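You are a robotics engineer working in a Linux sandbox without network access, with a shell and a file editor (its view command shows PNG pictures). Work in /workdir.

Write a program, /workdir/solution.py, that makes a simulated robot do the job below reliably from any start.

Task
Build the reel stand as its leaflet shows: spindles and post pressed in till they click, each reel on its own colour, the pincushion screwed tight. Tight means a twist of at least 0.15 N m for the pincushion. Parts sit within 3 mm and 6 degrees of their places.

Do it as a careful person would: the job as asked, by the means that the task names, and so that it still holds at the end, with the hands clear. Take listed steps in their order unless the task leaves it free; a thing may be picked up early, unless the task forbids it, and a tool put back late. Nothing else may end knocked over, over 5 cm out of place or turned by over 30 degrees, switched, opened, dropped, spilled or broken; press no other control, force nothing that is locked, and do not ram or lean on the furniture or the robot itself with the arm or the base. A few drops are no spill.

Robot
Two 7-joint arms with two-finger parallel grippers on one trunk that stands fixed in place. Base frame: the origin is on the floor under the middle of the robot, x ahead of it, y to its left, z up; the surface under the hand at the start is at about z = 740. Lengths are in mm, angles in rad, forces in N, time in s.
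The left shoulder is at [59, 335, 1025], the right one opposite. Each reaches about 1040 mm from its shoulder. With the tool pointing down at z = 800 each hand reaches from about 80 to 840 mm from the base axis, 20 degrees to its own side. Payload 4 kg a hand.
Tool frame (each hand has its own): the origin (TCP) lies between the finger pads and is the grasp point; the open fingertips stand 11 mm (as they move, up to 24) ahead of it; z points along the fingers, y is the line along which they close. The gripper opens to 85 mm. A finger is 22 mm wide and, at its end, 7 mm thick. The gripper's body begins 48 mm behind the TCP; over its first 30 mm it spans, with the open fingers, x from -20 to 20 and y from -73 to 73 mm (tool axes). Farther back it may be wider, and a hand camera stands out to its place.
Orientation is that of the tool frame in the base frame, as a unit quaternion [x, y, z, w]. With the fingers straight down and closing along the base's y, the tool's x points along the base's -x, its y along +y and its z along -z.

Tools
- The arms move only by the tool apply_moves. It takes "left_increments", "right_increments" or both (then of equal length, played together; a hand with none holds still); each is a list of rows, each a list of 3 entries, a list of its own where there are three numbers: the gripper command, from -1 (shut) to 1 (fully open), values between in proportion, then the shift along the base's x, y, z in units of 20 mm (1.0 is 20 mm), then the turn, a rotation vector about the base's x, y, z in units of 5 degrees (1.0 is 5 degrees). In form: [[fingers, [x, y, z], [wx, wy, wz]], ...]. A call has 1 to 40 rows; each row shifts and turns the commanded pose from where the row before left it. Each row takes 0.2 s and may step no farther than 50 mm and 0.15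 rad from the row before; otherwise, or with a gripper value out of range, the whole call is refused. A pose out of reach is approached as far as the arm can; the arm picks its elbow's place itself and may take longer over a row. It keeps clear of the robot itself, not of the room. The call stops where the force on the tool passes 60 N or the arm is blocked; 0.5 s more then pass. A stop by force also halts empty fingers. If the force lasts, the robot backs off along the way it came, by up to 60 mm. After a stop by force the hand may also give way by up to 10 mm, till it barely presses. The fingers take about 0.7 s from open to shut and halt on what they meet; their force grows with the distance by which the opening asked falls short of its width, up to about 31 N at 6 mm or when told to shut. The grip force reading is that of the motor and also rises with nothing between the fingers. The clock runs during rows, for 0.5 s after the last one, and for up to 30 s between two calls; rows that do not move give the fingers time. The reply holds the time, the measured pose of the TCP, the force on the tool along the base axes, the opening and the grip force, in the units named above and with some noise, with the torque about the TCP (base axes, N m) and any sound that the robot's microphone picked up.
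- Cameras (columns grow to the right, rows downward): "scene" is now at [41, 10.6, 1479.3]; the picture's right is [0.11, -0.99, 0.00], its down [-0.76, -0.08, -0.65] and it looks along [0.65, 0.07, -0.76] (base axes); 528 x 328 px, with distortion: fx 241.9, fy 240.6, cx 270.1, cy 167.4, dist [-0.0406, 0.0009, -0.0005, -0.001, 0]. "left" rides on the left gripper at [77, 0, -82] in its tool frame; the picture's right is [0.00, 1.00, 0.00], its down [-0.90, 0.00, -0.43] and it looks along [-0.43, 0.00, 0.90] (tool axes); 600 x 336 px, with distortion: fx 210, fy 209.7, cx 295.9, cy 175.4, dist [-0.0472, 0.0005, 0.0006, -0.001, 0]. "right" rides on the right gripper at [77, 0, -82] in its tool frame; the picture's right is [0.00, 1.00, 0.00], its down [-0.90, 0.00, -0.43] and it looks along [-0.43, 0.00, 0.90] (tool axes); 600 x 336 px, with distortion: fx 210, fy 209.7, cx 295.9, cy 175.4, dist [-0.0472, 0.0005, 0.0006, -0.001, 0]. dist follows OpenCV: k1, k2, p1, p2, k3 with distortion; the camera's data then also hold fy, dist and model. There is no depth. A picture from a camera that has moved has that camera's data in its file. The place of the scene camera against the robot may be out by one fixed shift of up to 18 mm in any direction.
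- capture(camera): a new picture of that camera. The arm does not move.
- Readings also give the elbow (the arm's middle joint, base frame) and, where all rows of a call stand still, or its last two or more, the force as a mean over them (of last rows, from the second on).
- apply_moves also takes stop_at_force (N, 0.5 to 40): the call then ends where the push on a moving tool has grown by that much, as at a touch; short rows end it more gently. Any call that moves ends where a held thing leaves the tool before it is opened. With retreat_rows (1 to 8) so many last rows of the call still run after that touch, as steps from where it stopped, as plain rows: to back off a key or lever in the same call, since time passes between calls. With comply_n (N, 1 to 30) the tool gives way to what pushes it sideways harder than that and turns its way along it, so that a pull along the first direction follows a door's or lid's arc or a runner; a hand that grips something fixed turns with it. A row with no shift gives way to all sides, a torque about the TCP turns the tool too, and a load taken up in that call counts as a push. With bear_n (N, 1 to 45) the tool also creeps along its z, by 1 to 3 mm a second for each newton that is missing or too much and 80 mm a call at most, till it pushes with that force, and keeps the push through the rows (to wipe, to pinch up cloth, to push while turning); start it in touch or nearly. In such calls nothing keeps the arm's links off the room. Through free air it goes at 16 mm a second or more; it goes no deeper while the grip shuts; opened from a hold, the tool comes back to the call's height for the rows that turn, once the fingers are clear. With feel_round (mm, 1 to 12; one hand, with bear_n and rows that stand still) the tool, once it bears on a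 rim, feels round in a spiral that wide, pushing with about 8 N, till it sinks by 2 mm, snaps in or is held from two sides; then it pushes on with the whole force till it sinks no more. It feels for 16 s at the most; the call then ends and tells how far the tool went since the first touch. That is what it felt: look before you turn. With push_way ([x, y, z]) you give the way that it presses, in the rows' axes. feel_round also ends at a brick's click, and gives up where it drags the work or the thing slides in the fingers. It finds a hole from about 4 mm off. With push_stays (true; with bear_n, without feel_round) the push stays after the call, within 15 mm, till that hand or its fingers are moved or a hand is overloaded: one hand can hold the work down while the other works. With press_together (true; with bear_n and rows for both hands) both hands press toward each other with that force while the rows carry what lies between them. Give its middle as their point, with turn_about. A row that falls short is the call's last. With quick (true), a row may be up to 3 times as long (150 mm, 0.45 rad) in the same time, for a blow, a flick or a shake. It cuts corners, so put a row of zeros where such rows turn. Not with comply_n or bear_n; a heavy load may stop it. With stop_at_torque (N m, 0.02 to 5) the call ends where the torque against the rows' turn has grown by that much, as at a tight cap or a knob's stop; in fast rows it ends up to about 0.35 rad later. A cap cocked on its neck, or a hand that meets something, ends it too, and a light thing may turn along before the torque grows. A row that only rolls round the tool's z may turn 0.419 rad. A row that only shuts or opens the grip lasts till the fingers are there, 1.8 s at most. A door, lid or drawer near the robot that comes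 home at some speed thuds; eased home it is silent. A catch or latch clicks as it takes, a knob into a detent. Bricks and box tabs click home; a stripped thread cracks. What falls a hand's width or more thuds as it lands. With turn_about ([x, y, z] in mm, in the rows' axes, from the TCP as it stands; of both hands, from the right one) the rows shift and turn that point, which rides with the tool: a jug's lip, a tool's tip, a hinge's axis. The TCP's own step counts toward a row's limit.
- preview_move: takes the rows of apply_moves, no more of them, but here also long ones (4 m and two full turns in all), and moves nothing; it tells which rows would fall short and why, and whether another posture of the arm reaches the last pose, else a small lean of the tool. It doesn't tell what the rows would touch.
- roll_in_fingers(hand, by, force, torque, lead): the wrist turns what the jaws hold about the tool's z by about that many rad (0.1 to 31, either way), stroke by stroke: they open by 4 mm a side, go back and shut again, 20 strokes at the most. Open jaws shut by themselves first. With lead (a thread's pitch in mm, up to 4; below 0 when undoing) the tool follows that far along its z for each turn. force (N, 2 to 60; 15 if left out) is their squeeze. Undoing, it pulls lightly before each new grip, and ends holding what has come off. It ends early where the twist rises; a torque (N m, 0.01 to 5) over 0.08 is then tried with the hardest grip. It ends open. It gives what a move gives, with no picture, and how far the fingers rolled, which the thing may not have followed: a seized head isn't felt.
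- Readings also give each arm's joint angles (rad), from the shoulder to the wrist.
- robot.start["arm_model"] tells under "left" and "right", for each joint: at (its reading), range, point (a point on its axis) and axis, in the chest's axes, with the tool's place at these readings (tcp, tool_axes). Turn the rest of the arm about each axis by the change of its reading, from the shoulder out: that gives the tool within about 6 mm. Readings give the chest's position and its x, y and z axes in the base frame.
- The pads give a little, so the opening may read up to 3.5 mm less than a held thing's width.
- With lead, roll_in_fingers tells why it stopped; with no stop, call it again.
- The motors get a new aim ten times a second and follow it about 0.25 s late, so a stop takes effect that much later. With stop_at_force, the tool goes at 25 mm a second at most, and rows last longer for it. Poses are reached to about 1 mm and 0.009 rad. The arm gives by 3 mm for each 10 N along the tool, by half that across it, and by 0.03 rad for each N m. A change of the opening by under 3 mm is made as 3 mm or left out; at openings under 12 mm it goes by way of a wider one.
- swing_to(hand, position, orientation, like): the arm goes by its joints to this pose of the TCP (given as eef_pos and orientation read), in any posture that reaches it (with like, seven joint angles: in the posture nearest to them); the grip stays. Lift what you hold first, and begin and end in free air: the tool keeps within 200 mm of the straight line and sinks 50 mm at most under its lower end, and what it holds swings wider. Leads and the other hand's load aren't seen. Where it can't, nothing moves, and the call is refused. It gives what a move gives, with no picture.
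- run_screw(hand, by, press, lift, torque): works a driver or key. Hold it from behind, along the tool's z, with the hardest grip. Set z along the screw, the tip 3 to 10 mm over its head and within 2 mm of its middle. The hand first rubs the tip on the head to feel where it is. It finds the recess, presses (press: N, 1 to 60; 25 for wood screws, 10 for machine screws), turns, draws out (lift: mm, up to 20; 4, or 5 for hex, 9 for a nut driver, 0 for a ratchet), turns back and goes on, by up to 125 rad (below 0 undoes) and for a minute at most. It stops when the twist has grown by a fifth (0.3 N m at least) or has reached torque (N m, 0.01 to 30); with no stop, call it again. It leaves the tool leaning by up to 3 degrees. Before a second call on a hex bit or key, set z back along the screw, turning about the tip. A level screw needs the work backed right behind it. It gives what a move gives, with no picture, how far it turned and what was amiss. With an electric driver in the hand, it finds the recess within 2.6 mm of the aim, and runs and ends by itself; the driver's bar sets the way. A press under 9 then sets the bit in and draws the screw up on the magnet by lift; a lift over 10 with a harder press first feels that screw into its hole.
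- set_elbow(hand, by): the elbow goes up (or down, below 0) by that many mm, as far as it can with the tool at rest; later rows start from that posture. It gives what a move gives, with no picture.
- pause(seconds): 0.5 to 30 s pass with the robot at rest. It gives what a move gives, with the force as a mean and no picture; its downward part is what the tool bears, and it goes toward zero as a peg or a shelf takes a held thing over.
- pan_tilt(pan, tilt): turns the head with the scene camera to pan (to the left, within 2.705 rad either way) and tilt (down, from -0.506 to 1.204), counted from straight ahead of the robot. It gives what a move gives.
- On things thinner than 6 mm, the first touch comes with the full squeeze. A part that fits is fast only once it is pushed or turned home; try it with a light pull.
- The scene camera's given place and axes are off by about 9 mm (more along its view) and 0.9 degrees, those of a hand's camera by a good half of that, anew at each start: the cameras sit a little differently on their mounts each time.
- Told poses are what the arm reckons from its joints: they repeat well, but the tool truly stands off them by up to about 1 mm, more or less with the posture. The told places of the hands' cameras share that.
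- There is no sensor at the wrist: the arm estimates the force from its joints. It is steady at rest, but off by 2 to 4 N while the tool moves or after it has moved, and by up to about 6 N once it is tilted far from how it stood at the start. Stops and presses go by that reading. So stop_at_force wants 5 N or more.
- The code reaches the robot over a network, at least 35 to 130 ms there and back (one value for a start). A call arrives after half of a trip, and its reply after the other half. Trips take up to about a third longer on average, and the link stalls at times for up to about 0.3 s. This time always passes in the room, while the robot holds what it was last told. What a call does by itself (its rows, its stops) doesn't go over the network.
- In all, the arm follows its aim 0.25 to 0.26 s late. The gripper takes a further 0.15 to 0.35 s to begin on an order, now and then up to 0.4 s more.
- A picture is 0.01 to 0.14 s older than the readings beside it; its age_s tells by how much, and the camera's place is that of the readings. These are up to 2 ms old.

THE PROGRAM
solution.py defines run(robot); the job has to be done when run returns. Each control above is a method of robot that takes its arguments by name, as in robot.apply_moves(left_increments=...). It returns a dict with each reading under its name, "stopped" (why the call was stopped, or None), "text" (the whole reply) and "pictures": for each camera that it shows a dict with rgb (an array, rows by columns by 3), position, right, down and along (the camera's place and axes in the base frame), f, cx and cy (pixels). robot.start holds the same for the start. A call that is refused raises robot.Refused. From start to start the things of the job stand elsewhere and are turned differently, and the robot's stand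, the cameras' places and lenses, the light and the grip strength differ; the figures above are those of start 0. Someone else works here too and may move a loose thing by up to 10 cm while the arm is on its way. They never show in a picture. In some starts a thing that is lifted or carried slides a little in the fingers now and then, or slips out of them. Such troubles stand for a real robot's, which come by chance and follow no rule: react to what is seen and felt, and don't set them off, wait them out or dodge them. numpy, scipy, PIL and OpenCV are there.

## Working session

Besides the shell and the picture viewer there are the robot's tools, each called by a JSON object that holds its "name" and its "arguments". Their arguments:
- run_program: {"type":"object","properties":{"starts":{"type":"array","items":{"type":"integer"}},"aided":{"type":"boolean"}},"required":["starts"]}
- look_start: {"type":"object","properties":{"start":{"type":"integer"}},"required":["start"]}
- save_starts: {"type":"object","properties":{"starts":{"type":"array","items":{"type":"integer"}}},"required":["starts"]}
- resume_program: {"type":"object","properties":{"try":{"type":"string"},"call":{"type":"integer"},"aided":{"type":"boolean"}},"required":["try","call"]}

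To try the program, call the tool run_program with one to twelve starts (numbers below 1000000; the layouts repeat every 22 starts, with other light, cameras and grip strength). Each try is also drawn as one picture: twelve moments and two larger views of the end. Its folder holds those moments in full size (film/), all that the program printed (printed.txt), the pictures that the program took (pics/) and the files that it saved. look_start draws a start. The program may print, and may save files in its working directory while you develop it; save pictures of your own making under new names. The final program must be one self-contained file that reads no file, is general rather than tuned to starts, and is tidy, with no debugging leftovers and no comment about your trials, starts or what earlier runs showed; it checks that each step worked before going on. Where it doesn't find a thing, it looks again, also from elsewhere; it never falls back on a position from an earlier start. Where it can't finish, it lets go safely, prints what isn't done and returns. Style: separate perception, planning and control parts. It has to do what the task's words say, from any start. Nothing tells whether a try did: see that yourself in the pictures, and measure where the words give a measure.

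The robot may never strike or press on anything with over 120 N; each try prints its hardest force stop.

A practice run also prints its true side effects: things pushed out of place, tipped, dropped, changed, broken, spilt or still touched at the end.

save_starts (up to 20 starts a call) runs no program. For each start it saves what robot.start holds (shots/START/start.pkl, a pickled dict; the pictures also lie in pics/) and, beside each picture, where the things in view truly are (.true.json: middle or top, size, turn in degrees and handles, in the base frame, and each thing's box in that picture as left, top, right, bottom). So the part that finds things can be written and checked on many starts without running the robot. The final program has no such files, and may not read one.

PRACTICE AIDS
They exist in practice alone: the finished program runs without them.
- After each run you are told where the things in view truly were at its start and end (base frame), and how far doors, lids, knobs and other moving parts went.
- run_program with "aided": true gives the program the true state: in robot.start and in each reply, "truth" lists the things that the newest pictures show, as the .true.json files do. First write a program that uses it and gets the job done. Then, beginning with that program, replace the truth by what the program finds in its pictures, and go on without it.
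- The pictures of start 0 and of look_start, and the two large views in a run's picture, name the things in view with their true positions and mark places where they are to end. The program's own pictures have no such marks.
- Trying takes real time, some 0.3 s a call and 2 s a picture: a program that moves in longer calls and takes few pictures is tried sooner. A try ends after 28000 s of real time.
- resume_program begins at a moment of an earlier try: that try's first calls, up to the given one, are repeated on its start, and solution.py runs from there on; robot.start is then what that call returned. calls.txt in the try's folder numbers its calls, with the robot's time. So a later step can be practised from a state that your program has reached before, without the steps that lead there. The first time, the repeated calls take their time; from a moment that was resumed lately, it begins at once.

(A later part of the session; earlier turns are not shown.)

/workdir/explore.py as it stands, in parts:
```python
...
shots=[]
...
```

{"name": "run_program", "arguments": {"starts": [1,2,3,4,5,6], "aided": true}}

```text
start 1: the program ran to its end; ended at 165 s after 104 calls; force stops 0; side effects: none; picture: runs/012_start1/film.png
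truly, at the start (base frame, mm): reel stand base middle [700.0, 0.0, 758.0], turned -90.0 degrees; red cotton reel middle [659.0, 289.0, 763.0], turned 42.0 degrees; orange cotton reel middle [757.0, 171.0, 763.0], turned 98.0 degrees; yellow cotton reel middle [572.0, 290.0, 763.0], turned -67.0 degrees; green cotton reel middle [556.0, 76.0, 763.0], turned -171.0 degrees; blue cotton reel middle [727.0, 267.0, 763.0], turned -147.0 degrees; purple cotton reel middle [589.0, 212.0, 763.0], turned -155.0 degrees; bobbin disc middle [618.0, -287.0, 752.0], turned 83.0 degrees; bobbin middle [692.0, -382.0, 746.0], turned 41.0 degrees; bobbin middle [659.0, -168.0, 746.0], turned 75.0 degrees; bobbin middle [763.0, -205.0, 746.0], turned -56.0 degrees; bobbin middle [552.0, -134.0, 746.0], turned 122.0 degrees; spindle middle [595.0, 391.0, 783.0], turned -88.0 degrees; spindle middle [635.0, 392.0, 783.0], turned -88.0 degrees; spindle middle [675.0, 393.0, 783.0], turned -88.0 degrees; spindle middle [715.0, 394.0, 783.0], turned -88.0 degrees
truly, at the end (base frame, mm): reel stand base middle [700.0, 0.0, 758.0], turned -90.0 degrees; red cotton reel middle [659.0, 289.0, 763.0], turned 40.0 degrees; orange cotton reel middle [757.0, 171.0, 763.0], turned 98.0 degrees; yellow cotton reel middle [571.0, 288.0, 763.0], turned -67.0 degrees; green cotton reel middle [556.0, 76.0, 763.0], turned -171.0 degrees; blue cotton reel middle [728.0, 267.0, 763.0], turned -147.0 degrees; purple cotton reel middle [589.0, 212.0, 763.0], turned -155.0 degrees; bobbin disc middle [618.0, -287.0, 752.0], turned 83.0 degrees; bobbin middle [691.0, -382.0, 746.0], turned 41.0 degrees; bobbin middle [660.0, -168.0, 746.0], turned 75.0 degrees; bobbin middle [763.0, -205.0, 746.0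], turned -56.0 degrees; bobbin middle [552.0, -134.0, 746.0], turned 122.0 degrees; spindle middle [595.0, 392.0, 783.0], turned -89.0 degrees; spindle middle [635.0, 393.0, 783.0], turned -88.0 degrees; spindle middle [675.0, 393.0, 783.0], turned -88.0 degrees; spindle middle [714.0, 395.0, 783.0], turned -88.0 degrees

start 2: the program ran to its end; ended at 156 s after 104 calls; force stops 0; side effects: none; picture: runs/012_start2/film.png
truly, at the start (base frame, mm): reel stand base middle [704.0, -73.0, 758.0], turned 94.0 degrees; red cotton reel middle [755.0, 160.0, 763.0], turned -174.0 degrees; orange cotton reel middle [586.0, 85.0, 763.0], turned -59.0 degrees; yellow cotton reel middle [686.0, 125.0, 763.0], turned -143.0 degrees; green cotton reel middle [549.0, -13.0, 763.0], turned 75.0 degrees; blue cotton reel middle [582.0, 163.0, 763.0], turned -117.0 degrees; purple cotton reel middle [793.0, 78.0, 763.0], turned 3.0 degrees; bobbin disc middle [592.0, -278.0, 752.0], turned -97.0 degrees; bobbin middle [562.0, -388.0, 746.0], turned 145.0 degrees; bobbin middle [736.0, -247.0, 746.0], turned -102.0 degrees; bobbin middle [787.0, -391.0, 746.0], turned 44.0 degrees; bobbin middle [808.0, -266.0, 746.0], turned -175.0 degrees; spindle middle [557.0, 278.0, 783.0], turned -97.0 degrees; spindle middle [596.0, 272.0, 783.0], turned -97.0 degrees; spindle middle [636.0, 267.0, 783.0], turned -97.0 degrees; spindle middle [676.0, 262.0, 783.0], turned -97.0 degrees
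truly, at the end (base frame, mm): reel stand base middle [704.0, -73.0, 758.0], turned 94.0 degrees; red cotton reel middle [755.0, 161.0, 763.0], turned -177.0 degrees; orange cotton reel middle [586.0, 85.0, 763.0], turned -59.0 degrees; yellow cotton reel middle [685.0, 126.0, 763.0], turned -143.0 degrees; green cotton reel middle [549.0, -13.0, 763.0], turned 75.0 degrees; blue cotton reel middle [581.0, 164.0, 763.0], turned -118.0 degrees; purple cotton reel middle [793.0, 78.0, 763.0], turned 3.0 degrees; bobbin disc middle [592.0, -278.0, 752.0], turned -97.0 degrees; bobbin middle [562.0, -389.0, 746.0], turned 145.0 degrees; bobbin middle [736.0, -248.0, 746.0], turned -100.0 degrees; bobbin middle [787.0, -391.0, 746.0], turned 44.0 degrees; bobbin middle [808.0, -266.0, 746.0], turned -175.0 degrees; spindle middle [557.0, 278.0, 783.0], turned -97.0 degrees; spindle middle [597.0, 273.0, 783.0], turned -97.0 degrees; spindle middle [636.0, 267.0, 783.0], turned -97.0 degrees; spindle middle [676.0, 262.0, 783.0], turned -97.0 degrees

start 3: the program ran to its end; ended at 158 s after 106 calls; force stops 0; side effects: none; picture: runs/012_start3/film.png
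truly, at the start (base frame, mm): reel stand base middle [706.0, -1.0, 758.0], turned -87.0 degrees; red cotton reel middle [556.0, 93.0, 763.0], turned -137.0 degrees; orange cotton reel middle [544.0, 12.0, 763.0], turned -141.0 degrees; yellow cotton reel middle [660.0, 419.0, 763.0], turned -44.0 degrees; green cotton reel middle [650.0, 185.0, 763.0], turned 5.0 degrees; blue cotton reel middle [727.0, 175.0, 763.0], turned -78.0 degrees; purple cotton reel middle [647.0, 267.0, 763.0], turned -144.0 degrees; bobbin disc middle [603.0, -255.0, 752.0], turned -83.0 degrees; bobbin middle [699.0, -309.0, 746.0], turned 120.0 degrees; bobbin middle [730.0, -169.0, 746.0], turned 3.0 degrees; bobbin middle [549.0, -150.0, 746.0], turned 83.0 degrees; bobbin middle [761.0, -261.0, 746.0], turned -100.0 degrees; spindle middle [590.0, 352.0, 783.0], turned -92.0 degrees; spindle middle [630.0, 350.0, 783.0], turned -92.0 degrees; spindle middle [670.0, 349.0, 783.0], turned -92.0 degrees; spindle middle [710.0, 347.0, 783.0], turned -92.0 degrees
truly, at the end (base frame, mm): reel stand base middle [706.0, -1.0, 758.0], turned -87.0 degrees; red cotton reel middle [556.0, 92.0, 763.0], turned -136.0 degrees; orange cotton reel middle [544.0, 12.0, 763.0], turned -141.0 degrees; yellow cotton reel middle [661.0, 419.0, 763.0], turned -43.0 degrees; green cotton reel middle [650.0, 185.0, 763.0], turned 5.0 degrees; blue cotton reel middle [808.0, 130.0, 763.0], turned -75.0 degrees; purple cotton reel middle [647.0, 267.0, 763.0], turned -144.0 degrees; bobbin disc middle [603.0, -255.0, 752.0], turned -83.0 degrees; bobbin middle [699.0, -310.0, 746.0], turned 119.0 degrees; bobbin middle [730.0, -169.0, 746.0], turned 3.0 degrees; bobbin middle [549.0, -150.0,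 746.0], turned 83.0 degrees; bobbin middle [761.0, -261.0, 746.0], turned -100.0 degrees; spindle middle [590.0, 353.0, 783.0], turned -99.0 degrees; spindle middle [630.0, 351.0, 783.0], turned -96.0 degrees; spindle middle [670.0, 349.0, 783.0], turned -92.0 degrees; spindle middle [710.0, 347.0, 783.0], turned -92.0 degrees
SLIP blue cotton reel [([77, 25, 47], 0, 0.0), ([24, 26, 161], 0, 0.0), ([120, -28, 230], 0, 0.0), ([24, 26, 161], 0, 0.0)]
SLIP spindle [([-12, 1, 26], 0, 8.1), ([-11, -1, 27], 1, 8.1), ([-11, 0, 26], 0, 8.1), ([-11, 0, 26], 0, 8.1)]

start 4: the program ran to its end; ended at 157 s after 104 calls; force stops 0; side effects: none; picture: runs/012_start4/film.png
truly, at the start (base frame, mm): reel stand base middle [728.0, -97.0, 758.0], turned -90.0 degrees; red cotton reel middle [558.0, 4.0, 763.0], turned -119.0 degrees; orange cotton reel middle [574.0, 67.0, 763.0], turned 3.0 degrees; yellow cotton reel middle [634.0, 68.0, 763.0], turned 64.0 degrees; green cotton reel middle [745.0, 117.0, 763.0], turned -32.0 degrees; blue cotton reel middle [775.0, 181.0, 763.0], turned 94.0 degrees; purple cotton reel middle [554.0, -71.0, 763.0], turned -54.0 degrees; bobbin disc middle [681.0, -303.0, 752.0], turned -173.0 degrees; bobbin middle [581.0, -275.0, 746.0], turned -113.0 degrees; bobbin middle [585.0, -449.0, 746.0], turned -4.0 degrees; bobbin middle [535.0, -261.0, 746.0], turned -54.0 degrees; bobbin middle [815.0, -397.0, 746.0], turned 151.0 degrees; spindle middle [585.0, 264.0, 783.0], turned -81.0 degrees; spindle middle [624.0, 271.0, 783.0], turned -81.0 degrees; spindle middle [664.0, 277.0, 783.0], turned -81.0 degrees; spindle middle [703.0, 284.0, 783.0], turned -81.0 degrees
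truly, at the end (base frame, mm): reel stand base middle [728.0, -97.0, 758.0], turned -90.0 degrees; red cotton reel middle [557.0, 4.0, 763.0], turned -116.0 degrees; orange cotton reel middle [574.0, 68.0, 763.0], turned 3.0 degrees; yellow cotton reel middle [634.0, 68.0, 763.0], turned 64.0 degrees; green cotton reel middle [745.0, 117.0, 763.0], turned -32.0 degrees; blue cotton reel middle [775.0, 181.0, 763.0], turned 94.0 degrees; purple cotton reel middle [554.0, -71.0, 763.0], turned -54.0 degrees; bobbin disc middle [681.0, -303.0, 752.0], turned -173.0 degrees; bobbin middle [582.0, -275.0, 746.0], turned -113.0 degrees; bobbin middle [585.0, -450.0, 746.0], turned -3.0 degrees; bobbin middle [535.0, -261.0, 746.0], turned -54.0 degrees; bobbin middle [815.0, -397.0, 746.0], turned 151.0 degrees; spindle middle [585.0, 265.0, 783.0], turned -81.0 degrees; spindle middle [625.0, 272.0, 783.0], turned -81.0 degrees; spindle middle [664.0, 277.0, 783.0], turned -81.0 degrees; spindle middle [703.0, 284.0, 783.0], turned -81.0 degrees

start 5: the program ran to its end; ended at 166 s after 107 calls; force stops 0; side effects: none; picture: runs/012_start5/film.png
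truly, at the start (base frame, mm): reel stand base middle [719.0, 14.0, 758.0], turned -83.0 degrees; red cotton reel middle [799.0, 191.0, 763.0], turned -80.0 degrees; orange cotton reel middle [601.0, 186.0, 763.0], turned 78.0 degrees; yellow cotton reel middle [672.0, 413.0, 763.0], turned -45.0 degrees; green cotton reel middle [555.0, -25.0, 763.0], turned -15.0 degrees; blue cotton reel middle [600.0, 412.0, 763.0], turned 20.0 degrees; purple cotton reel middle [716.0, 248.0, 763.0], turned 149.0 degrees; bobbin disc middle [660.0, -200.0, 752.0], turned -117.0 degrees; bobbin middle [645.0, -305.0, 746.0], turned 32.0 degrees; bobbin middle [549.0, -332.0, 746.0], turned 81.0 degrees; bobbin middle [663.0, -354.0, 746.0], turned 103.0 degrees; bobbin middle [712.0, -314.0, 746.0], turned -144.0 degrees; spindle middle [595.0, 350.0, 783.0], turned -90.0 degrees; spindle middle [635.0, 350.0, 783.0], turned -90.0 degrees; spindle middle [675.0, 350.0, 783.0], turned -90.0 degrees; spindle middle [715.0, 350.0, 783.0], turned -90.0 degrees
truly, at the end (base frame, mm): reel stand base middle [719.0, 14.0, 758.0], turned -83.0 degrees; red cotton reel middle [799.0, 192.0, 763.0], turned -80.0 degrees; orange cotton reel middle [601.0, 186.0, 763.0], turned 78.0 degrees; yellow cotton reel middle [671.0, 413.0, 763.0], turned -44.0 degrees; green cotton reel middle [555.0, -25.0, 763.0], turned -15.0 degrees; blue cotton reel middle [599.0, 413.0, 763.0], turned 21.0 degrees; purple cotton reel middle [716.0, 248.0, 763.0], turned 149.0 degrees; bobbin disc middle [660.0, -200.0, 752.0], turned -117.0 degrees; bobbin middle [646.0, -305.0, 746.0], turned 32.0 degrees; bobbin middle [550.0, -332.0, 746.0], turned 79.0 degrees; bobbin middle [663.0, -354.0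, 746.0], turned 103.0 degrees; bobbin middle [712.0, -314.0, 746.0], turned -144.0 degrees; spindle middle [594.0, 343.0, 783.0], turned -91.0 degrees; spindle middle [635.0, 344.0, 783.0], turned -89.0 degrees; spindle middle [675.0, 345.0, 783.0], turned -88.0 degrees; spindle middle [715.0, 347.0, 783.0], turned -88.0 degrees
MOVED spindle [595. 350. 783.] [597. 343. 784.] 100.4
SLIP spindle [([-12, -1, 25], 5, 8.0), ([-12, 0, 26], 5, 8.0), ([-12, 0, 26], 5, 8.0), ([-12, 0, 26], 5, 8.0)]
MOVED spindle [635. 350. 783.] [635. 344. 783.] 114.2

start 6: the program ran to its end; ended at 155 s after 105 calls; force stops 0; side effects: none; picture: runs/012_start6/film.png
truly, at the start (base frame, mm): reel stand base middle [691.0, 108.0, 758.0], turned -13.0 degrees; red cotton reel middle [639.0, 367.0, 763.0], turned -62.0 degrees; orange cotton reel middle [542.0, 371.0, 763.0], turned -167.0 degrees; yellow cotton reel middle [795.0, 497.0, 763.0], turned -87.0 degrees; green cotton reel middle [640.0, 281.0, 763.0], turned -96.0 degrees; blue cotton reel middle [759.0, 304.0, 763.0], turned -61.0 degrees; purple cotton reel middle [762.0, 379.0, 763.0], turned -89.0 degrees; bobbin disc middle [609.0, -108.0, 752.0], turned -94.0 degrees; bobbin middle [618.0, -225.0, 746.0], turned 140.0 degrees; bobbin middle [814.0, -231.0, 746.0], turned -29.0 degrees; bobbin middle [554.0, -260.0, 746.0], turned 149.0 degrees; bobbin middle [805.0, -75.0, 746.0], turned -175.0 degrees; spindle middle [590.0, 442.0, 783.0], turned -92.0 degrees; spindle middle [630.0, 441.0, 783.0], turned -92.0 degrees; spindle middle [670.0, 440.0, 783.0], turned -92.0 degrees; spindle middle [710.0, 439.0, 783.0], turned -92.0 degrees
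truly, at the end (base frame, mm): reel stand base middle [691.0, 108.0, 758.0], turned -13.0 degrees; red cotton reel middle [640.0, 367.0, 763.0], turned -63.0 degrees; orange cotton reel middle [542.0, 371.0, 763.0], turned -167.0 degrees; yellow cotton reel middle [760.0, 479.0, 763.0], turned -96.0 degrees; green cotton reel middle [640.0, 281.0, 763.0], turned -96.0 degrees; blue cotton reel middle [759.0, 303.0, 763.0], turned -62.0 degrees; purple cotton reel middle [762.0, 379.0, 763.0], turned -89.0 degrees; bobbin disc middle [609.0, -108.0, 752.0], turned -94.0 degrees; bobbin middle [617.0, -225.0, 746.0], turned 140.0 degrees; bobbin middle [813.0, -232.0, 746.0], turned -29.0 degrees; bobbin middle [554.0, -260.0, 746.0], turned 149.0 degrees; bobbin middle [805.0, -75.0, 746.0], turned -175.0 degrees; spindle middle [589.0, 442.0, 783.0], turned -93.0 degrees; spindle middle [630.0, 441.0, 783.0], turned -92.0 degrees; spindle middle [669.0, 438.0, 783.0], turned -92.0 degrees; spindle middle [709.0, 436.0, 783.0], turned -92.0 degrees
SLIP yellow cotton reel [([-36, 10, 26], 0, 0.0), ([-57, 5, 92], 0, 0.0), ([150, -287, 245], 0, 0.0), ([-81, 8, 112], 0, 0.0)]
```

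```bash
cd /workdir && ls -la && cat vis.py && cat explore.py && nproc && free -g
```

```text
total 72
drwxr-xr-x  7 agent agent 4096 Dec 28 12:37 .
drwxr-xr-x 22 root  root  4096 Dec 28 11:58 ..
-rw-r--r--  1 agent agent  176 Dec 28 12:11 cal0_left.npy
-rw-r--r--  1 agent agent  176 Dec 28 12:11 cal0_right.npy
-rw-r--r--  1 agent agent 2388 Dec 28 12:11 cal1.py
-rw-r--r--  1 agent agent 2405 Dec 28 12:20 explore.py
-rw-r--r--  1 agent agent 1844 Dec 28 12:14 m2.py
-rw-r--r--  1 agent agent 1217 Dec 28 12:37 m3.py
-rw-r--r--  1 agent agent  844 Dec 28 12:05 mont.py
drwxr-xr-x  2 agent agent 4096 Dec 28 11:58 pics
drwxr-xr-x 17 agent agent 4096 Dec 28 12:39 runs
drwxr-xr-x 26 agent agent 4096 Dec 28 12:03 shots
-rw-r--r--  1 agent agent  588 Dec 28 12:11 show.py
-rw-r--r--  1 agent agent 5263 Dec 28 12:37 solution.py
drwxr-xr-x  3 agent agent 4096 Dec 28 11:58 start0
drwxr-xr-x  2 agent agent 4096 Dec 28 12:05 v
-rw-r--r--  1 agent agent 1771 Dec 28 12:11 vis.py
import numpy as np, cv2
from scipy.spatial.transform import Rotation as Rot
from scipy.optimize import least_squares
from scipy import ndimage as ndi
class View:
    def __init__(s,pic,cal=np.zeros(6)):
        s.pic=pic; s.rgb=pic['rgb'].astype(np.float32)
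        A=np.array([pic['right'],pic['down'],pic['along']],float).T
        u,_,vt=np.linalg.svd(A); s.R0=u@vt; s.p0=np.array(pic['position'],float)
        s.f=np.array([pic['f'],pic['fy']]); s.c=np.array([pic['cx'],pic['cy']]); s.d=np.array(pic['dist'])
        s.set(cal)
    def set(s,cal):
        s.p=s.p0+s.R0@cal[:3]; s.R=s.R0@Rot.from_rotvec(cal[3:6]).as_matrix()
    def proj(s,P):
        q=(np.asarray(P,float)-s.p)@s.R; z=np.maximum(q[...,2],1)
        x=q[...,0]/z; y=q[...,1]/z; r2=np.minimum(x*x+y*y,5); k1,k2,p1,p2,k3=s.d
        g=1+r2*(k1+r2*(k2+r2*k3))
        return np.stack([x*g+2*p1*x*y+p2*(r2+2*x*x),y*g+p1*(r2+2*y*y)+2*p2*x*y],-1)*s.f+s.c
    def ray(s,px):
        px=np.asarray(px,float); K=np.array([[s.f[0],0,s.c[0]],[0,s.f[1],s.c[1]],[0,0,1]])
        n=cv2.undistortPointsIter(px.reshape(-1,1,2),K,s.d,None,None,(3,30,1e-9)).reshape(px.shape)
        d=np.concatenate([n,np.ones(n.shape[:-1]+(1,))],-1)@s.R.T
        return d/np.linalg.norm(d,axis=-1,keepdims=True)
    def on(s,px,z):
        d=s.ray(px); return s.p+d*((z-s.p[2])/d[...,2])[...,None]
    def at(s,px):
        px=np.asarray(px,float)
        return np.stack([ndi.map_coordinates(s.rgb[...,k],[px[...,1],px[...,0]],order=1,cval=np.nan) for k in range(3)],-1)
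    def top(s,c,half,res):
        g=np.arange(-half,half+1e-6,res)
        P=np.stack(np.broadcast_arrays(c[0]-g[:,None],c[1]-g[None,:],c[2]),-1)
        px=s.proj(P).astype(np.float32)
        return cv2.remap(s.rgb,px[...,0],px[...,1],cv2.INTER_CUBIC)
import numpy as np, pickle, cv2
from scipy.spatial.transform import Rotation as Rot
FLIP = Rot.from_quat([1,0,0,0])
class Arm:
    def __init__(s, robot, name):
        s.r=robot; s.n=name; s.grip=1.0
        s.upd(robot.start); s.cp=s.p.copy(); s.cR=s.R
    def upd(s, rep):
        s.rep=rep
        s.p=np.array(rep[s.n+'_eef_pos'],float); s.R=Rot.from_quat(rep[s.n+'_orientation'])
    def show(s,tag=''):
        rep=s.rep; n=s.n
        known=('t:','left_','right_','chest','head','left joints','right joints')
        extra=' | '.join(l[:110] for l in rep['text'].split('\n') if not l.startswith(known)).replace('the force on the tool changed by as much as was asked; the commanded pose now lies on','F')
        if tag.startswith(('err','swing')) and not extra: return
        print(tag,s.p,'F',rep[n+'_ft_force'],'Tz',rep[n+'_torque'][2],'w',rep[n+'_gripper_width'],extra)
    def rows(s,rows,**kw):
        rep=s.r.apply_moves(**{s.n+'_increments':rows},**kw); s.upd(rep); return rep
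    def goto(s,p,R,step=45,grip=None,**kw):
        if grip is not None: s.grip=grip
        d=np.array(p,float)-s.p; w=(R*s.R.inv()).as_rotvec()
        n=int(max(1,np.ceil(np.linalg.norm(d)/step),np.ceil(np.linalg.norm(w)/0.14)))
        s.rows([[s.grip,list(d/n/20),list(np.degrees(w)/n/5)]]*n,**kw)
        s.show('err %s %s'%(np.round(s.p-p,1),np.round(np.degrees((s.R*R.inv()).as_rotvec()),2)))
    def flip(s):
        z=s.R.apply([0,0,1])
        s.rows([[s.grip,[0,0,0],list(z*20/5)]]*9); s.show('flip')
def ori(yaw=0,pitch=0):
    return Rot.from_euler('z',yaw,degrees=True)*Rot.from_euler('y',-pitch,degrees=True)*FLIP
shots=[]
def cap(A,tag=''):
    c=A.n
    r=A.r.capture(camera=c); p=r['pictures'][c]; p['cam']=c; p['tag']=tag
    p['tcp']=A.p.copy(); p['quat']=A.R.as_quat(); p['width']=A.rep[c+'_gripper_width']; shots.append(p)
    pickle.dump(shots,open('shots.pkl','wb'))
    return p
def swing(A,p,R,like=(0,0.5,0,1.8,0,0.45,0)):
    A.upd(A.r.swing_to(hand=A.n,position=list(map(float,p)),orientation=list(R.as_quat()),like=list(like))); A.show('swing')
def grip(A,w):
    A.grip=max(-1,w/42.5-1); A.rows([[A.grip,[0,0,0],[0,0,0]]]); A.show('grip')
def step(A,d,n=1,hold=0,**kw):
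    p=A.p.copy(); R=A.R
    A.rows([[A.grip,list(np.array(d)/20/n),[0,0,0]]]*n+[[A.grip,[0,0,0],[0,0,0]]]*hold,**kw); A.show('step %s'%(np.round(d,1)) if d[2]<=0 else 'err')
np.set_printoptions(suppress=True)
2
               total        used        free      shared  buff/cache   available
Mem:               3           0           3           0           0           3
Swap:              0           0           0
```

```bash
cd /workdir && cat solution.py && cat cal1.py m2.py m3.py show.py mont.py; ls runs
```

```text
import numpy as np, pickle, cv2
from scipy.spatial.transform import Rotation as Rot
FLIP = Rot.from_quat([1,0,0,0])
class Arm:
    def __init__(s, robot, name):
        s.r=robot; s.n=name; s.grip=1.0
        s.upd(robot.start); s.cp=s.p.copy(); s.cR=s.R
    def upd(s, rep):
        s.rep=rep
        s.p=np.array(rep[s.n+'_eef_pos'],float); s.R=Rot.from_quat(rep[s.n+'_orientation'])
    def show(s,tag=''):
        rep=s.rep; n=s.n
        known=('t:','left_','right_','chest','head','left joints','right joints')
        extra=' | '.join(l[:110] for l in rep['text'].split('\n') if not l.startswith(known)).replace('the force on the tool changed by as much as was asked; the commanded pose now lies on','F')
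        if tag.startswith(('err','swing')) and not extra: return
        print(tag,s.p,'F',rep[n+'_ft_force'],'Tz',rep[n+'_torque'][2],'w',rep[n+'_gripper_width'],extra)
    def rows(s,rows,**kw):
        rep=s.r.apply_moves(**{s.n+'_increments':rows},**kw); s.upd(rep); return rep
    def goto(s,p,R,step=45,grip=None,**kw):
        if grip is not None: s.grip=grip
        d=np.array(p,float)-s.p; w=(R*s.R.inv()).as_rotvec()
        n=int(max(1,np.ceil(np.linalg.norm(d)/step),np.ceil(np.linalg.norm(w)/0.14)))
        s.rows([[s.grip,list(d/n/20),list(np.degrees(w)/n/5)]]*n,**kw)
        s.show('err %s %s'%(np.round(s.p-p,1),np.round(np.degrees((s.R*R.inv()).as_rotvec()),2)))
    def flip(s):
        z=s.R.apply([0,0,1])
        s.rows([[s.grip,[0,0,0],list(z*20/5)]]*9); s.show('flip')
def ori(yaw=0,pitch=0):
    return Rot.from_euler('z',yaw,degrees=True)*Rot.from_euler('y',-pitch,degrees=True)*FLIP
shots=[]
def cap(A,tag=''):
    c=A.n
    r=A.r.capture(camera=c); p=r['pictures'][c]; p['cam']=c; p['tag']=tag
    p['tcp']=A.p.copy(); p['quat']=A.R.as_quat(); p['width']=A.rep[c+'_gripper_width']; shots.append(p)
    pickle.dump(shots,open('shots.pkl','wb'))
    return p
def swing(A,p,R,like=(0,0.5,0,1.8,0,0.45,0)):
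    A.upd(A.r.swing_to(hand=A.n,position=list(map(float,p)),orientation=list(R.as_quat()),like=list(like))); A.show('swing')
def grip(A,w):
    A.grip=max(-1,w/42.5-1); A.rows([[A.grip,[0,0,0],[0,0,0]]]); A.show('grip')
def step(A,d,n=1,hold=0,**kw):
    p=A.p.copy(); R=A.R
    A.rows([[A.grip,list(np.array(d)/20/n),[0,0,0]]]*n+[[A.grip,[0,0,0],[0,0,0]]]*hold,**kw); A.show('step %s'%(np.round(d,1)) if d[2]<=0 else 'err')
np.set_printoptions(suppress=True)
def run(robot):
    L=Arm(robot,'left'); R=Arm(robot,'right')
    T={}
    def truth(rep):
        out={}; cnt={}
        for t in rep.get('truth',[]):
            out.setdefault(t['name'],[]).append(t)
        return out
    def c(A,tag):
        r=A.r.capture(camera=A.n); p=r['pictures'][A.n]; p.update(cam=A.n,tag=tag,tcp=A.p.copy(),quat=A.R.as_quat(),width=A.rep[A.n+'_gripper_width'],truth=r['truth']); shots.append(p); return truth(r)
    def near(t,name,p): 
        return min(t.get(name,[{'centre':[0,0,0],'tilt':-1}]),key=lambda x:np.linalg.norm(np.array(x['centre'])[:2]-p[:2]))
    def az(A,p): return np.degrees(np.arctan2(p[1]-(335 if A is L else -335),p[0]-59))
    t0=truth(robot.start); B=np.array(t0['reel stand base'][0]['centre'])
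    swing(L,[620,350,990],ori(0,25)); swing(R,[620,-340,990],ori(0,25))
    for A,sg in ((R,-1),(L,1)):
        c(A,'s1'); A.goto([730,sg*330,980],ori(0,25)); c(A,'s2'); A.goto([640,sg*160,980],ori(-sg*15,25)); c(A,'s3')
        a=az(A,B)
        for da,th in ((-45,35),(0,15),(45,35)):
            O=ori(a+da,th); cam=O.apply([77,0,-82]); al=O.apply([-0.43,0,0.9]); p=np.array([B[0],B[1],762])-al*260-cam-O.apply([1,0,0])*15
            A.goto(p,O); c(A,'cal')
        A.goto([520,sg*400,980],ori(0,25))
    jobs=[(L,n,t0[n][0]['centre'],772,60) for n in ['red cotton reel','yellow cotton reel','blue cotton reel'] if n in t0]+[(L,'spindle',t['centre'],812,30) for t in t0['spindle'][:2]]+[(R,'bobbin',t['centre'],767,40) for t in t0['bobbin'][:2]]
    for A,name,P,z,w in jobs:
        P=np.array(P,float); O=ori(az(A,P),25 if A is L else 20)
        A.goto([*P[:2],880 if A is L else 900],O,grip=w/42.5-1); t=c(A,'pre '+name); Q=np.array(near(t,name,P)['centre'])
        if np.linalg.norm(Q-P)>2: print('MOVED',name,P,Q,A.rep['t']); P=Q; A.goto([*P[:2],880],O)
        A.goto([*P[:2],z],O,step=25); grip(A,0) if 0 else (setattr(A,'grip',-1),A.rows([[-1,[0,0,0],[0,0,0]]]))
        log=[]
        def rec():
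            x=near(truth(A.rep),name,A.p); log.append((A.R.inv().apply(x['centre']-A.p).round().astype(int).tolist(),int(x['tilt']),A.rep[A.n+'_gripper_width']))
        rec()
        for q in ([*P[:2],900],[600,150*np.sign(P[1] if abs(P[1])>100 else (1 if A is L else -1)),920],[*P[:2],900]):
            A.goto(q,O); rec()
        bad=any(np.abs(np.array(l[0])-log[0][0]).max()>1 or l[1]>1 for l in log)
        if bad: print('SLIP',name,log); c(A,'slip '+name)
        A.goto([*P[:2],z+8],O,step=25,stop_at_force=None) if 0 else A.goto([*P[:2],z+15],O,step=25)
        A.rows([[-1,[0,0,-15/20/5],[0,0,0]]]*5,stop_at_force=8)
        A.grip=w/42.5-1; A.rows([[A.grip,[0,0,0],[0,0,0]]]); A.goto([*P[:2],900],O)
        if A is L and (A,name,P.tolist())==(L,'spindle',P.tolist()) and name=='spindle' and jobs[4][2][0]==P[0]: A.goto([500,400,980],O)
    pickle.dump(shots,open('shots.pkl','wb'))
import pickle
from vis import *
S=pickle.load(open('runs/005_start0/shots3.pkl','rb'))
def ring_pts(v,c,r):
    a=np.linspace(0,2*np.pi,48,endpoint=False); u=np.stack([np.cos(a),np.sin(a),0*a],-1)
    out=None
    for span in (9,4,3):
        t=np.linspace(-span,span,41)
        P=c+u[:,None]*(r+t)[None,:,None]; px=v.proj(P); col=v.at(px)
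        if np.isnan(col).any(): return None
        cin=np.median(v.at(v.proj(c+u*r*0.65)),0); cout=np.median(col[:,-1],0)
        w=(cin-cout)/np.sum((cin-cout)**2); m=(col-cout)@w
        g=-np.gradient(ndi.gaussian_filter1d(m,2,axis=1),axis=1); k=g.argmax(1)
        g2=np.clip(g-0.3*g.max(1,keepdims=True),0,None)*(abs(np.arange(41)[None]-k[:,None])<10)
        rr=r+(g2*t).sum(1)/(g2.sum(1)+1e-9)
        Q=c+u*rr[:,None]
        f=least_squares(lambda x:np.hypot(*(Q[:,:2]-x[:2]).T)-x[2],[c[0],c[1],r],loss='cauchy',f_scale=0.3)
        c=np.array([*f.x[:2],c[2]]); r=f.x[2]; res=f.fun
    if (abs(res)>0.7).mean()>0.1: return None
    return c,r,res.std()
ang=np.radians(-97+60*np.arange(6))
obs=[]
for i,s in enumerate(S):
    v=View(s)
    for k in range(6):
        c=np.array([714+75*np.cos(ang[k]),2+75*np.sin(ang[k]),762])
        o=ring_pts(v,c,20)
        if o and 17<o[1]<23: obs.append((i,k,v.proj(o[0]),o[1],o[2]))
print(len(obs))
for cam in ['left','right']:
    O=[o for o in obs if S[o[0]]['cam']==cam]; V={o[0]:View(S[o[0]]) for o in O}
    def res(x):
        for v in V.values(): v.set(x[:6])
        return np.concatenate([V[i].proj([x[6]+x[10]*np.cos(x[9]+k*np.pi/3),x[7]+x[10]*np.sin(x[9]+k*np.pi/3),x[8]])-px for i,k,px,_,_ in O])
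    f=least_squares(res,[0,0,0,0,0,0,714,2,762,ang[0],75],loss='soft_l1',f_scale=0.3)
    C=np.linalg.inv(f.jac.T@f.jac)*f.fun.var()
    print(cam,np.round(f.x[:3],2),np.round(np.degrees(f.x[3:6]),2),np.round(f.x[6:9],2),np.degrees(f.x[9]),f.x[10],'rms',f.fun.std()); print('  sd',np.round(np.sqrt(np.diag(C)),3))
    r=res(f.x).reshape(-1,2)
    for i in V:
        m=[j for j,o in enumerate(O) if o[0]==i]
        c=[V[i].on(O[j][2],f.x[8])[:2]-[f.x[6]+f.x[10]*np.cos(f.x[9]+O[j][1]*np.pi/3),f.x[7]+f.x[10]*np.sin(f.x[9]+O[j][1]*np.pi/3)] for j in m]
        print('  ',i,len(m),np.round(r[m].mean(0),2),np.round(r[m].std(0),2),'mm',np.round(np.mean(c,0),2),'r',np.round(np.mean([O[j][3] for j in m]),2),np.round(np.mean([O[j][4] for j in m]),2))
    np.save(f'cal0_{cam}.npy',f.x[:6])
import pickle,cv2
from vis import *
from mont import mont
S=pickle.load(open('runs/005_start0/shots3.pkl','rb')); cal=np.load('cal0_right.npy'); call=np.load('cal0_left.npy')
V=[View(s,cal if s['cam']=='right' else call) for s in S]
S2=pickle.load(open('runs/003_start0/shots1.pkl','rb')); V2=[View(s,cal) for s in S2]
def top(v,c,half):
    res=half/180
    im=v.top(c,half,res).clip(0,255).astype(np.uint8)[:,:,::-1].copy()
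    st=5 if half<35 else 10
    for g in range(-half//st*st,half,st):
        k=int((g+half)/res); cv2.line(im,(k,0),(k,8),(255,0,0)); cv2.line(im,(0,k),(8,k),(255,0,0)); cv2.putText(im,str(g),(k-6,18),0,0.3,(255,0,0),1)
    return im
def side(v,c,half=30,z0=730,z1=790):
    res=half/180
    d=np.array(c)-v.p[:2]; d/=np.linalg.norm(d); r=np.array([d[1],-d[0]])
    g=np.arange(-half,half,res); z=np.arange(z1,z0,-res)
    P=np.stack(np.broadcast_arrays(c[0]+r[0]*g[None],c[1]+r[1]*g[None],z[:,None]),-1)
    px=v.proj(P).astype(np.float32); im=cv2.remap(v.rgb,px[...,0],px[...,1],cv2.INTER_CUBIC).clip(0,255).astype(np.uint8)[:,:,::-1].copy()
    for zz in range(z0,z1,5): cv2.putText(im,str(zz),(0,int((z1-zz)/res)+4),0,0.35,(255,0,0),1); cv2.line(im,(25,int((z1-zz)/res)),(35,int((z1-zz)/res)),(255,0,0))
    return im
if __name__=='__main__':
    pc=V[23].on(np.array([308,156.]),770)[:2]; print(pc, V[24].on(np.array([304,64.]),770))
    mont([top(V[22],[666,-214,748],60),top(V[22],[666,-214,760],25),side(V2[7],[666,-214],60,700,820),top(V[24],[673,-348,751],20),top(V[23],[*pc,768],30),
      side(V2[0],pc,35,725,795),side(V2[6],pc,35,725,795),side(V[15],pc,35,725,795),top(V[8],[714,2,777],20),top(V[7],[652,49,762],25),
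      top(V[9],[625,213,786],25),side(V2[7],[786,221],35,725,795),top(V[9],[698,321,762],30),side(V2[6],[554,-372],20,730,770),side(V[13],[658,316],60,720,840)],'v/a.png',1,5,rot=False)
import pickle,cv2
from vis import *
from mont import mont
ims=[]
def toolview(p,cal=np.zeros(6)):
    q=dict(p); a=np.arctan2(0.4307,0.9025)
    q.update(position=[77,0,-82],right=[0,1,0],down=[-np.cos(a),0,-np.sin(a)],along=[-np.sin(a),0,np.cos(a)]); return View(q,cal)
if __name__=='__main__':
  for st,c in [(0,'left'),(0,'right'),(4,'left'),(5,'right')]:
    s=pickle.load(open(f'shots/{st}/start.pkl','rb')); p=s['pictures'][c]
    R=Rot.from_quat(s[c+'_orientation']); print(np.round(R.inv().apply(p['position']-np.array(s[c+'_eef_pos'])),2),np.round(R.inv().apply(p['along']),4))
    v=toolview(p,np.load(f'cal0_{c}.npy') if st==0 else np.zeros(6))
    k=6; x0,y0=140,195
    im=cv2.resize((255*(p['rgb'][y0:y0+100,x0:x0+300,::-1]/255.)**0.6).astype(np.uint8),None,fx=k,fy=k,interpolation=cv2.INTER_CUBIC)
    for sg in (-1,1):
        for Q in ([[11,42.5,11],[11,49.5,11],[11,49.5,-26.5],[11,42.5,-26.5]],[[11,42.5,11],[-11,42.5,11],[-11,42.5,-26.5],[11,42.5,-26.5]]):
            px=(v.proj(np.array(Q)*[1,sg,1])-[x0,y0]+0.5)*k-0.5
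            for q in px: cv2.circle(im,tuple(np.round(q).astype(int)),2,(0,0,255),-1)
    ims.append(np.hstack([im[:,:550],im[:,-550:]]))
  mont(ims,'v/a.png',0.8,2,rot=False)
import pickle,cv2,sys
from mont import mont
S=pickle.load(open(sys.argv[1],'rb'))
idx=eval(sys.argv[2]) if len(sys.argv)>2 and sys.argv[2] else range(len(S))
scale=float(sys.argv[3]) if len(sys.argv)>3 else 1
crop=eval(sys.argv[4]) if len(sys.argv)>4 else (0,0,600,336)
ims=[]
for k in idx:
    i=S[k]['rgb'][crop[1]:crop[3],crop[0]:crop[2],::-1].copy(); i=cv2.resize(i,None,fx=scale,fy=scale,interpolation=cv2.INTER_CUBIC)
    cv2.putText(i,f"{k} {S[k].get('tag','')}",(5,15),0,0.5,(0,0,255),1); ims.append(i)
mont(ims,'v/a.png',1.0,max(1,min(len(ims),1800//ims[0].shape[1])),rot=False)
import sys,cv2,numpy as np
def mont(files,out,scale=1.5,cols=2,rot=True,crop=None):
    ims=[]
    for f in files:
        i=cv2.imread(f) if isinstance(f,str) else f
        if crop: i=i[crop[1]:crop[3],crop[0]:crop[2]]
        if rot and (not isinstance(f,str) or 'scene' not in f): i=i[::-1,::-1]
        i=cv2.resize(i,None,fx=scale,fy=scale,interpolation=cv2.INTER_CUBIC)
        if isinstance(f,str): cv2.putText(i,f.split('/')[-1],(5,15),0,0.5,(0,0,255),1)
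        ims.append(i)
    h=max(i.shape[0] for i in ims); w=max(i.shape[1] for i in ims)
    rows=(len(ims)+cols-1)//cols
    M=np.zeros((rows*h,cols*w,3),np.uint8)
    for k,i in enumerate(ims): M[k//cols*h:k//cols*h+i.shape[0],k%cols*w:k%cols*w+i.shape[1]]=i
    cv2.imwrite(out,M)
if __name__=='__main__':
    mont(sys.argv[4:],sys.argv[1],float(sys.argv[2]),int(sys.argv[3]))
003_start0
004_start0
005_start0
006_start0
007_start0
008_start0
009_start0
010_start0
011_start0
012_start1
012_start2
012_start3
012_start4
012_start5
012_start6
```

```bash
cd /workdir && python show.py runs/012_start1/shots.pkl "range(0,12)" 1 && python -c "
import pickle
S=pickle.load(open('runs/012_start1/shots.pkl','rb'))
print([(i,s['cam'],s['tag']) for i,s in enumerate(S)])
print(S[0].keys()); print(S[0]['truth'][0])
"
```

```text
[(0, 'right', 's1'), (1, 'right', 's2'), (2, 'right', 's3'), (3, 'right', 'cal'), (4, 'right', 'cal'), (5, 'right', 'cal'), (6, 'left', 's1'), (7, 'left', 's2'), (8, 'left', 's3'), (9, 'left', 'cal'), (10, 'left', 'cal'), (11, 'left', 'cal'), (12, 'left', 'pre red cotton reel'), (13, 'left', 'pre yellow cotton reel'), (14, 'left', 'pre blue cotton reel'), (15, 'left', 'pre spindle'), (16, 'left', 'pre spindle'), (17, 'right', 'pre bobbin'), (18, 'right', 'pre bobbin')]
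dict_keys(['position', 'right', 'down', 'along', 'f', 'cx', 'cy', 'fy', 'dist', 'model', 'age_s', 'rgb', 'cam', 'tag', 'tcp', 'quat', 'width', 'truth'])
{'name': 'reel stand base', 'centre': [700.0, 0.0, 758.0], 'size': [210.0, 210.0, 37.0], 'yaw': -90.0, 'tilt': 0, 'foot_top_z': [740.0, 777.0]}
```

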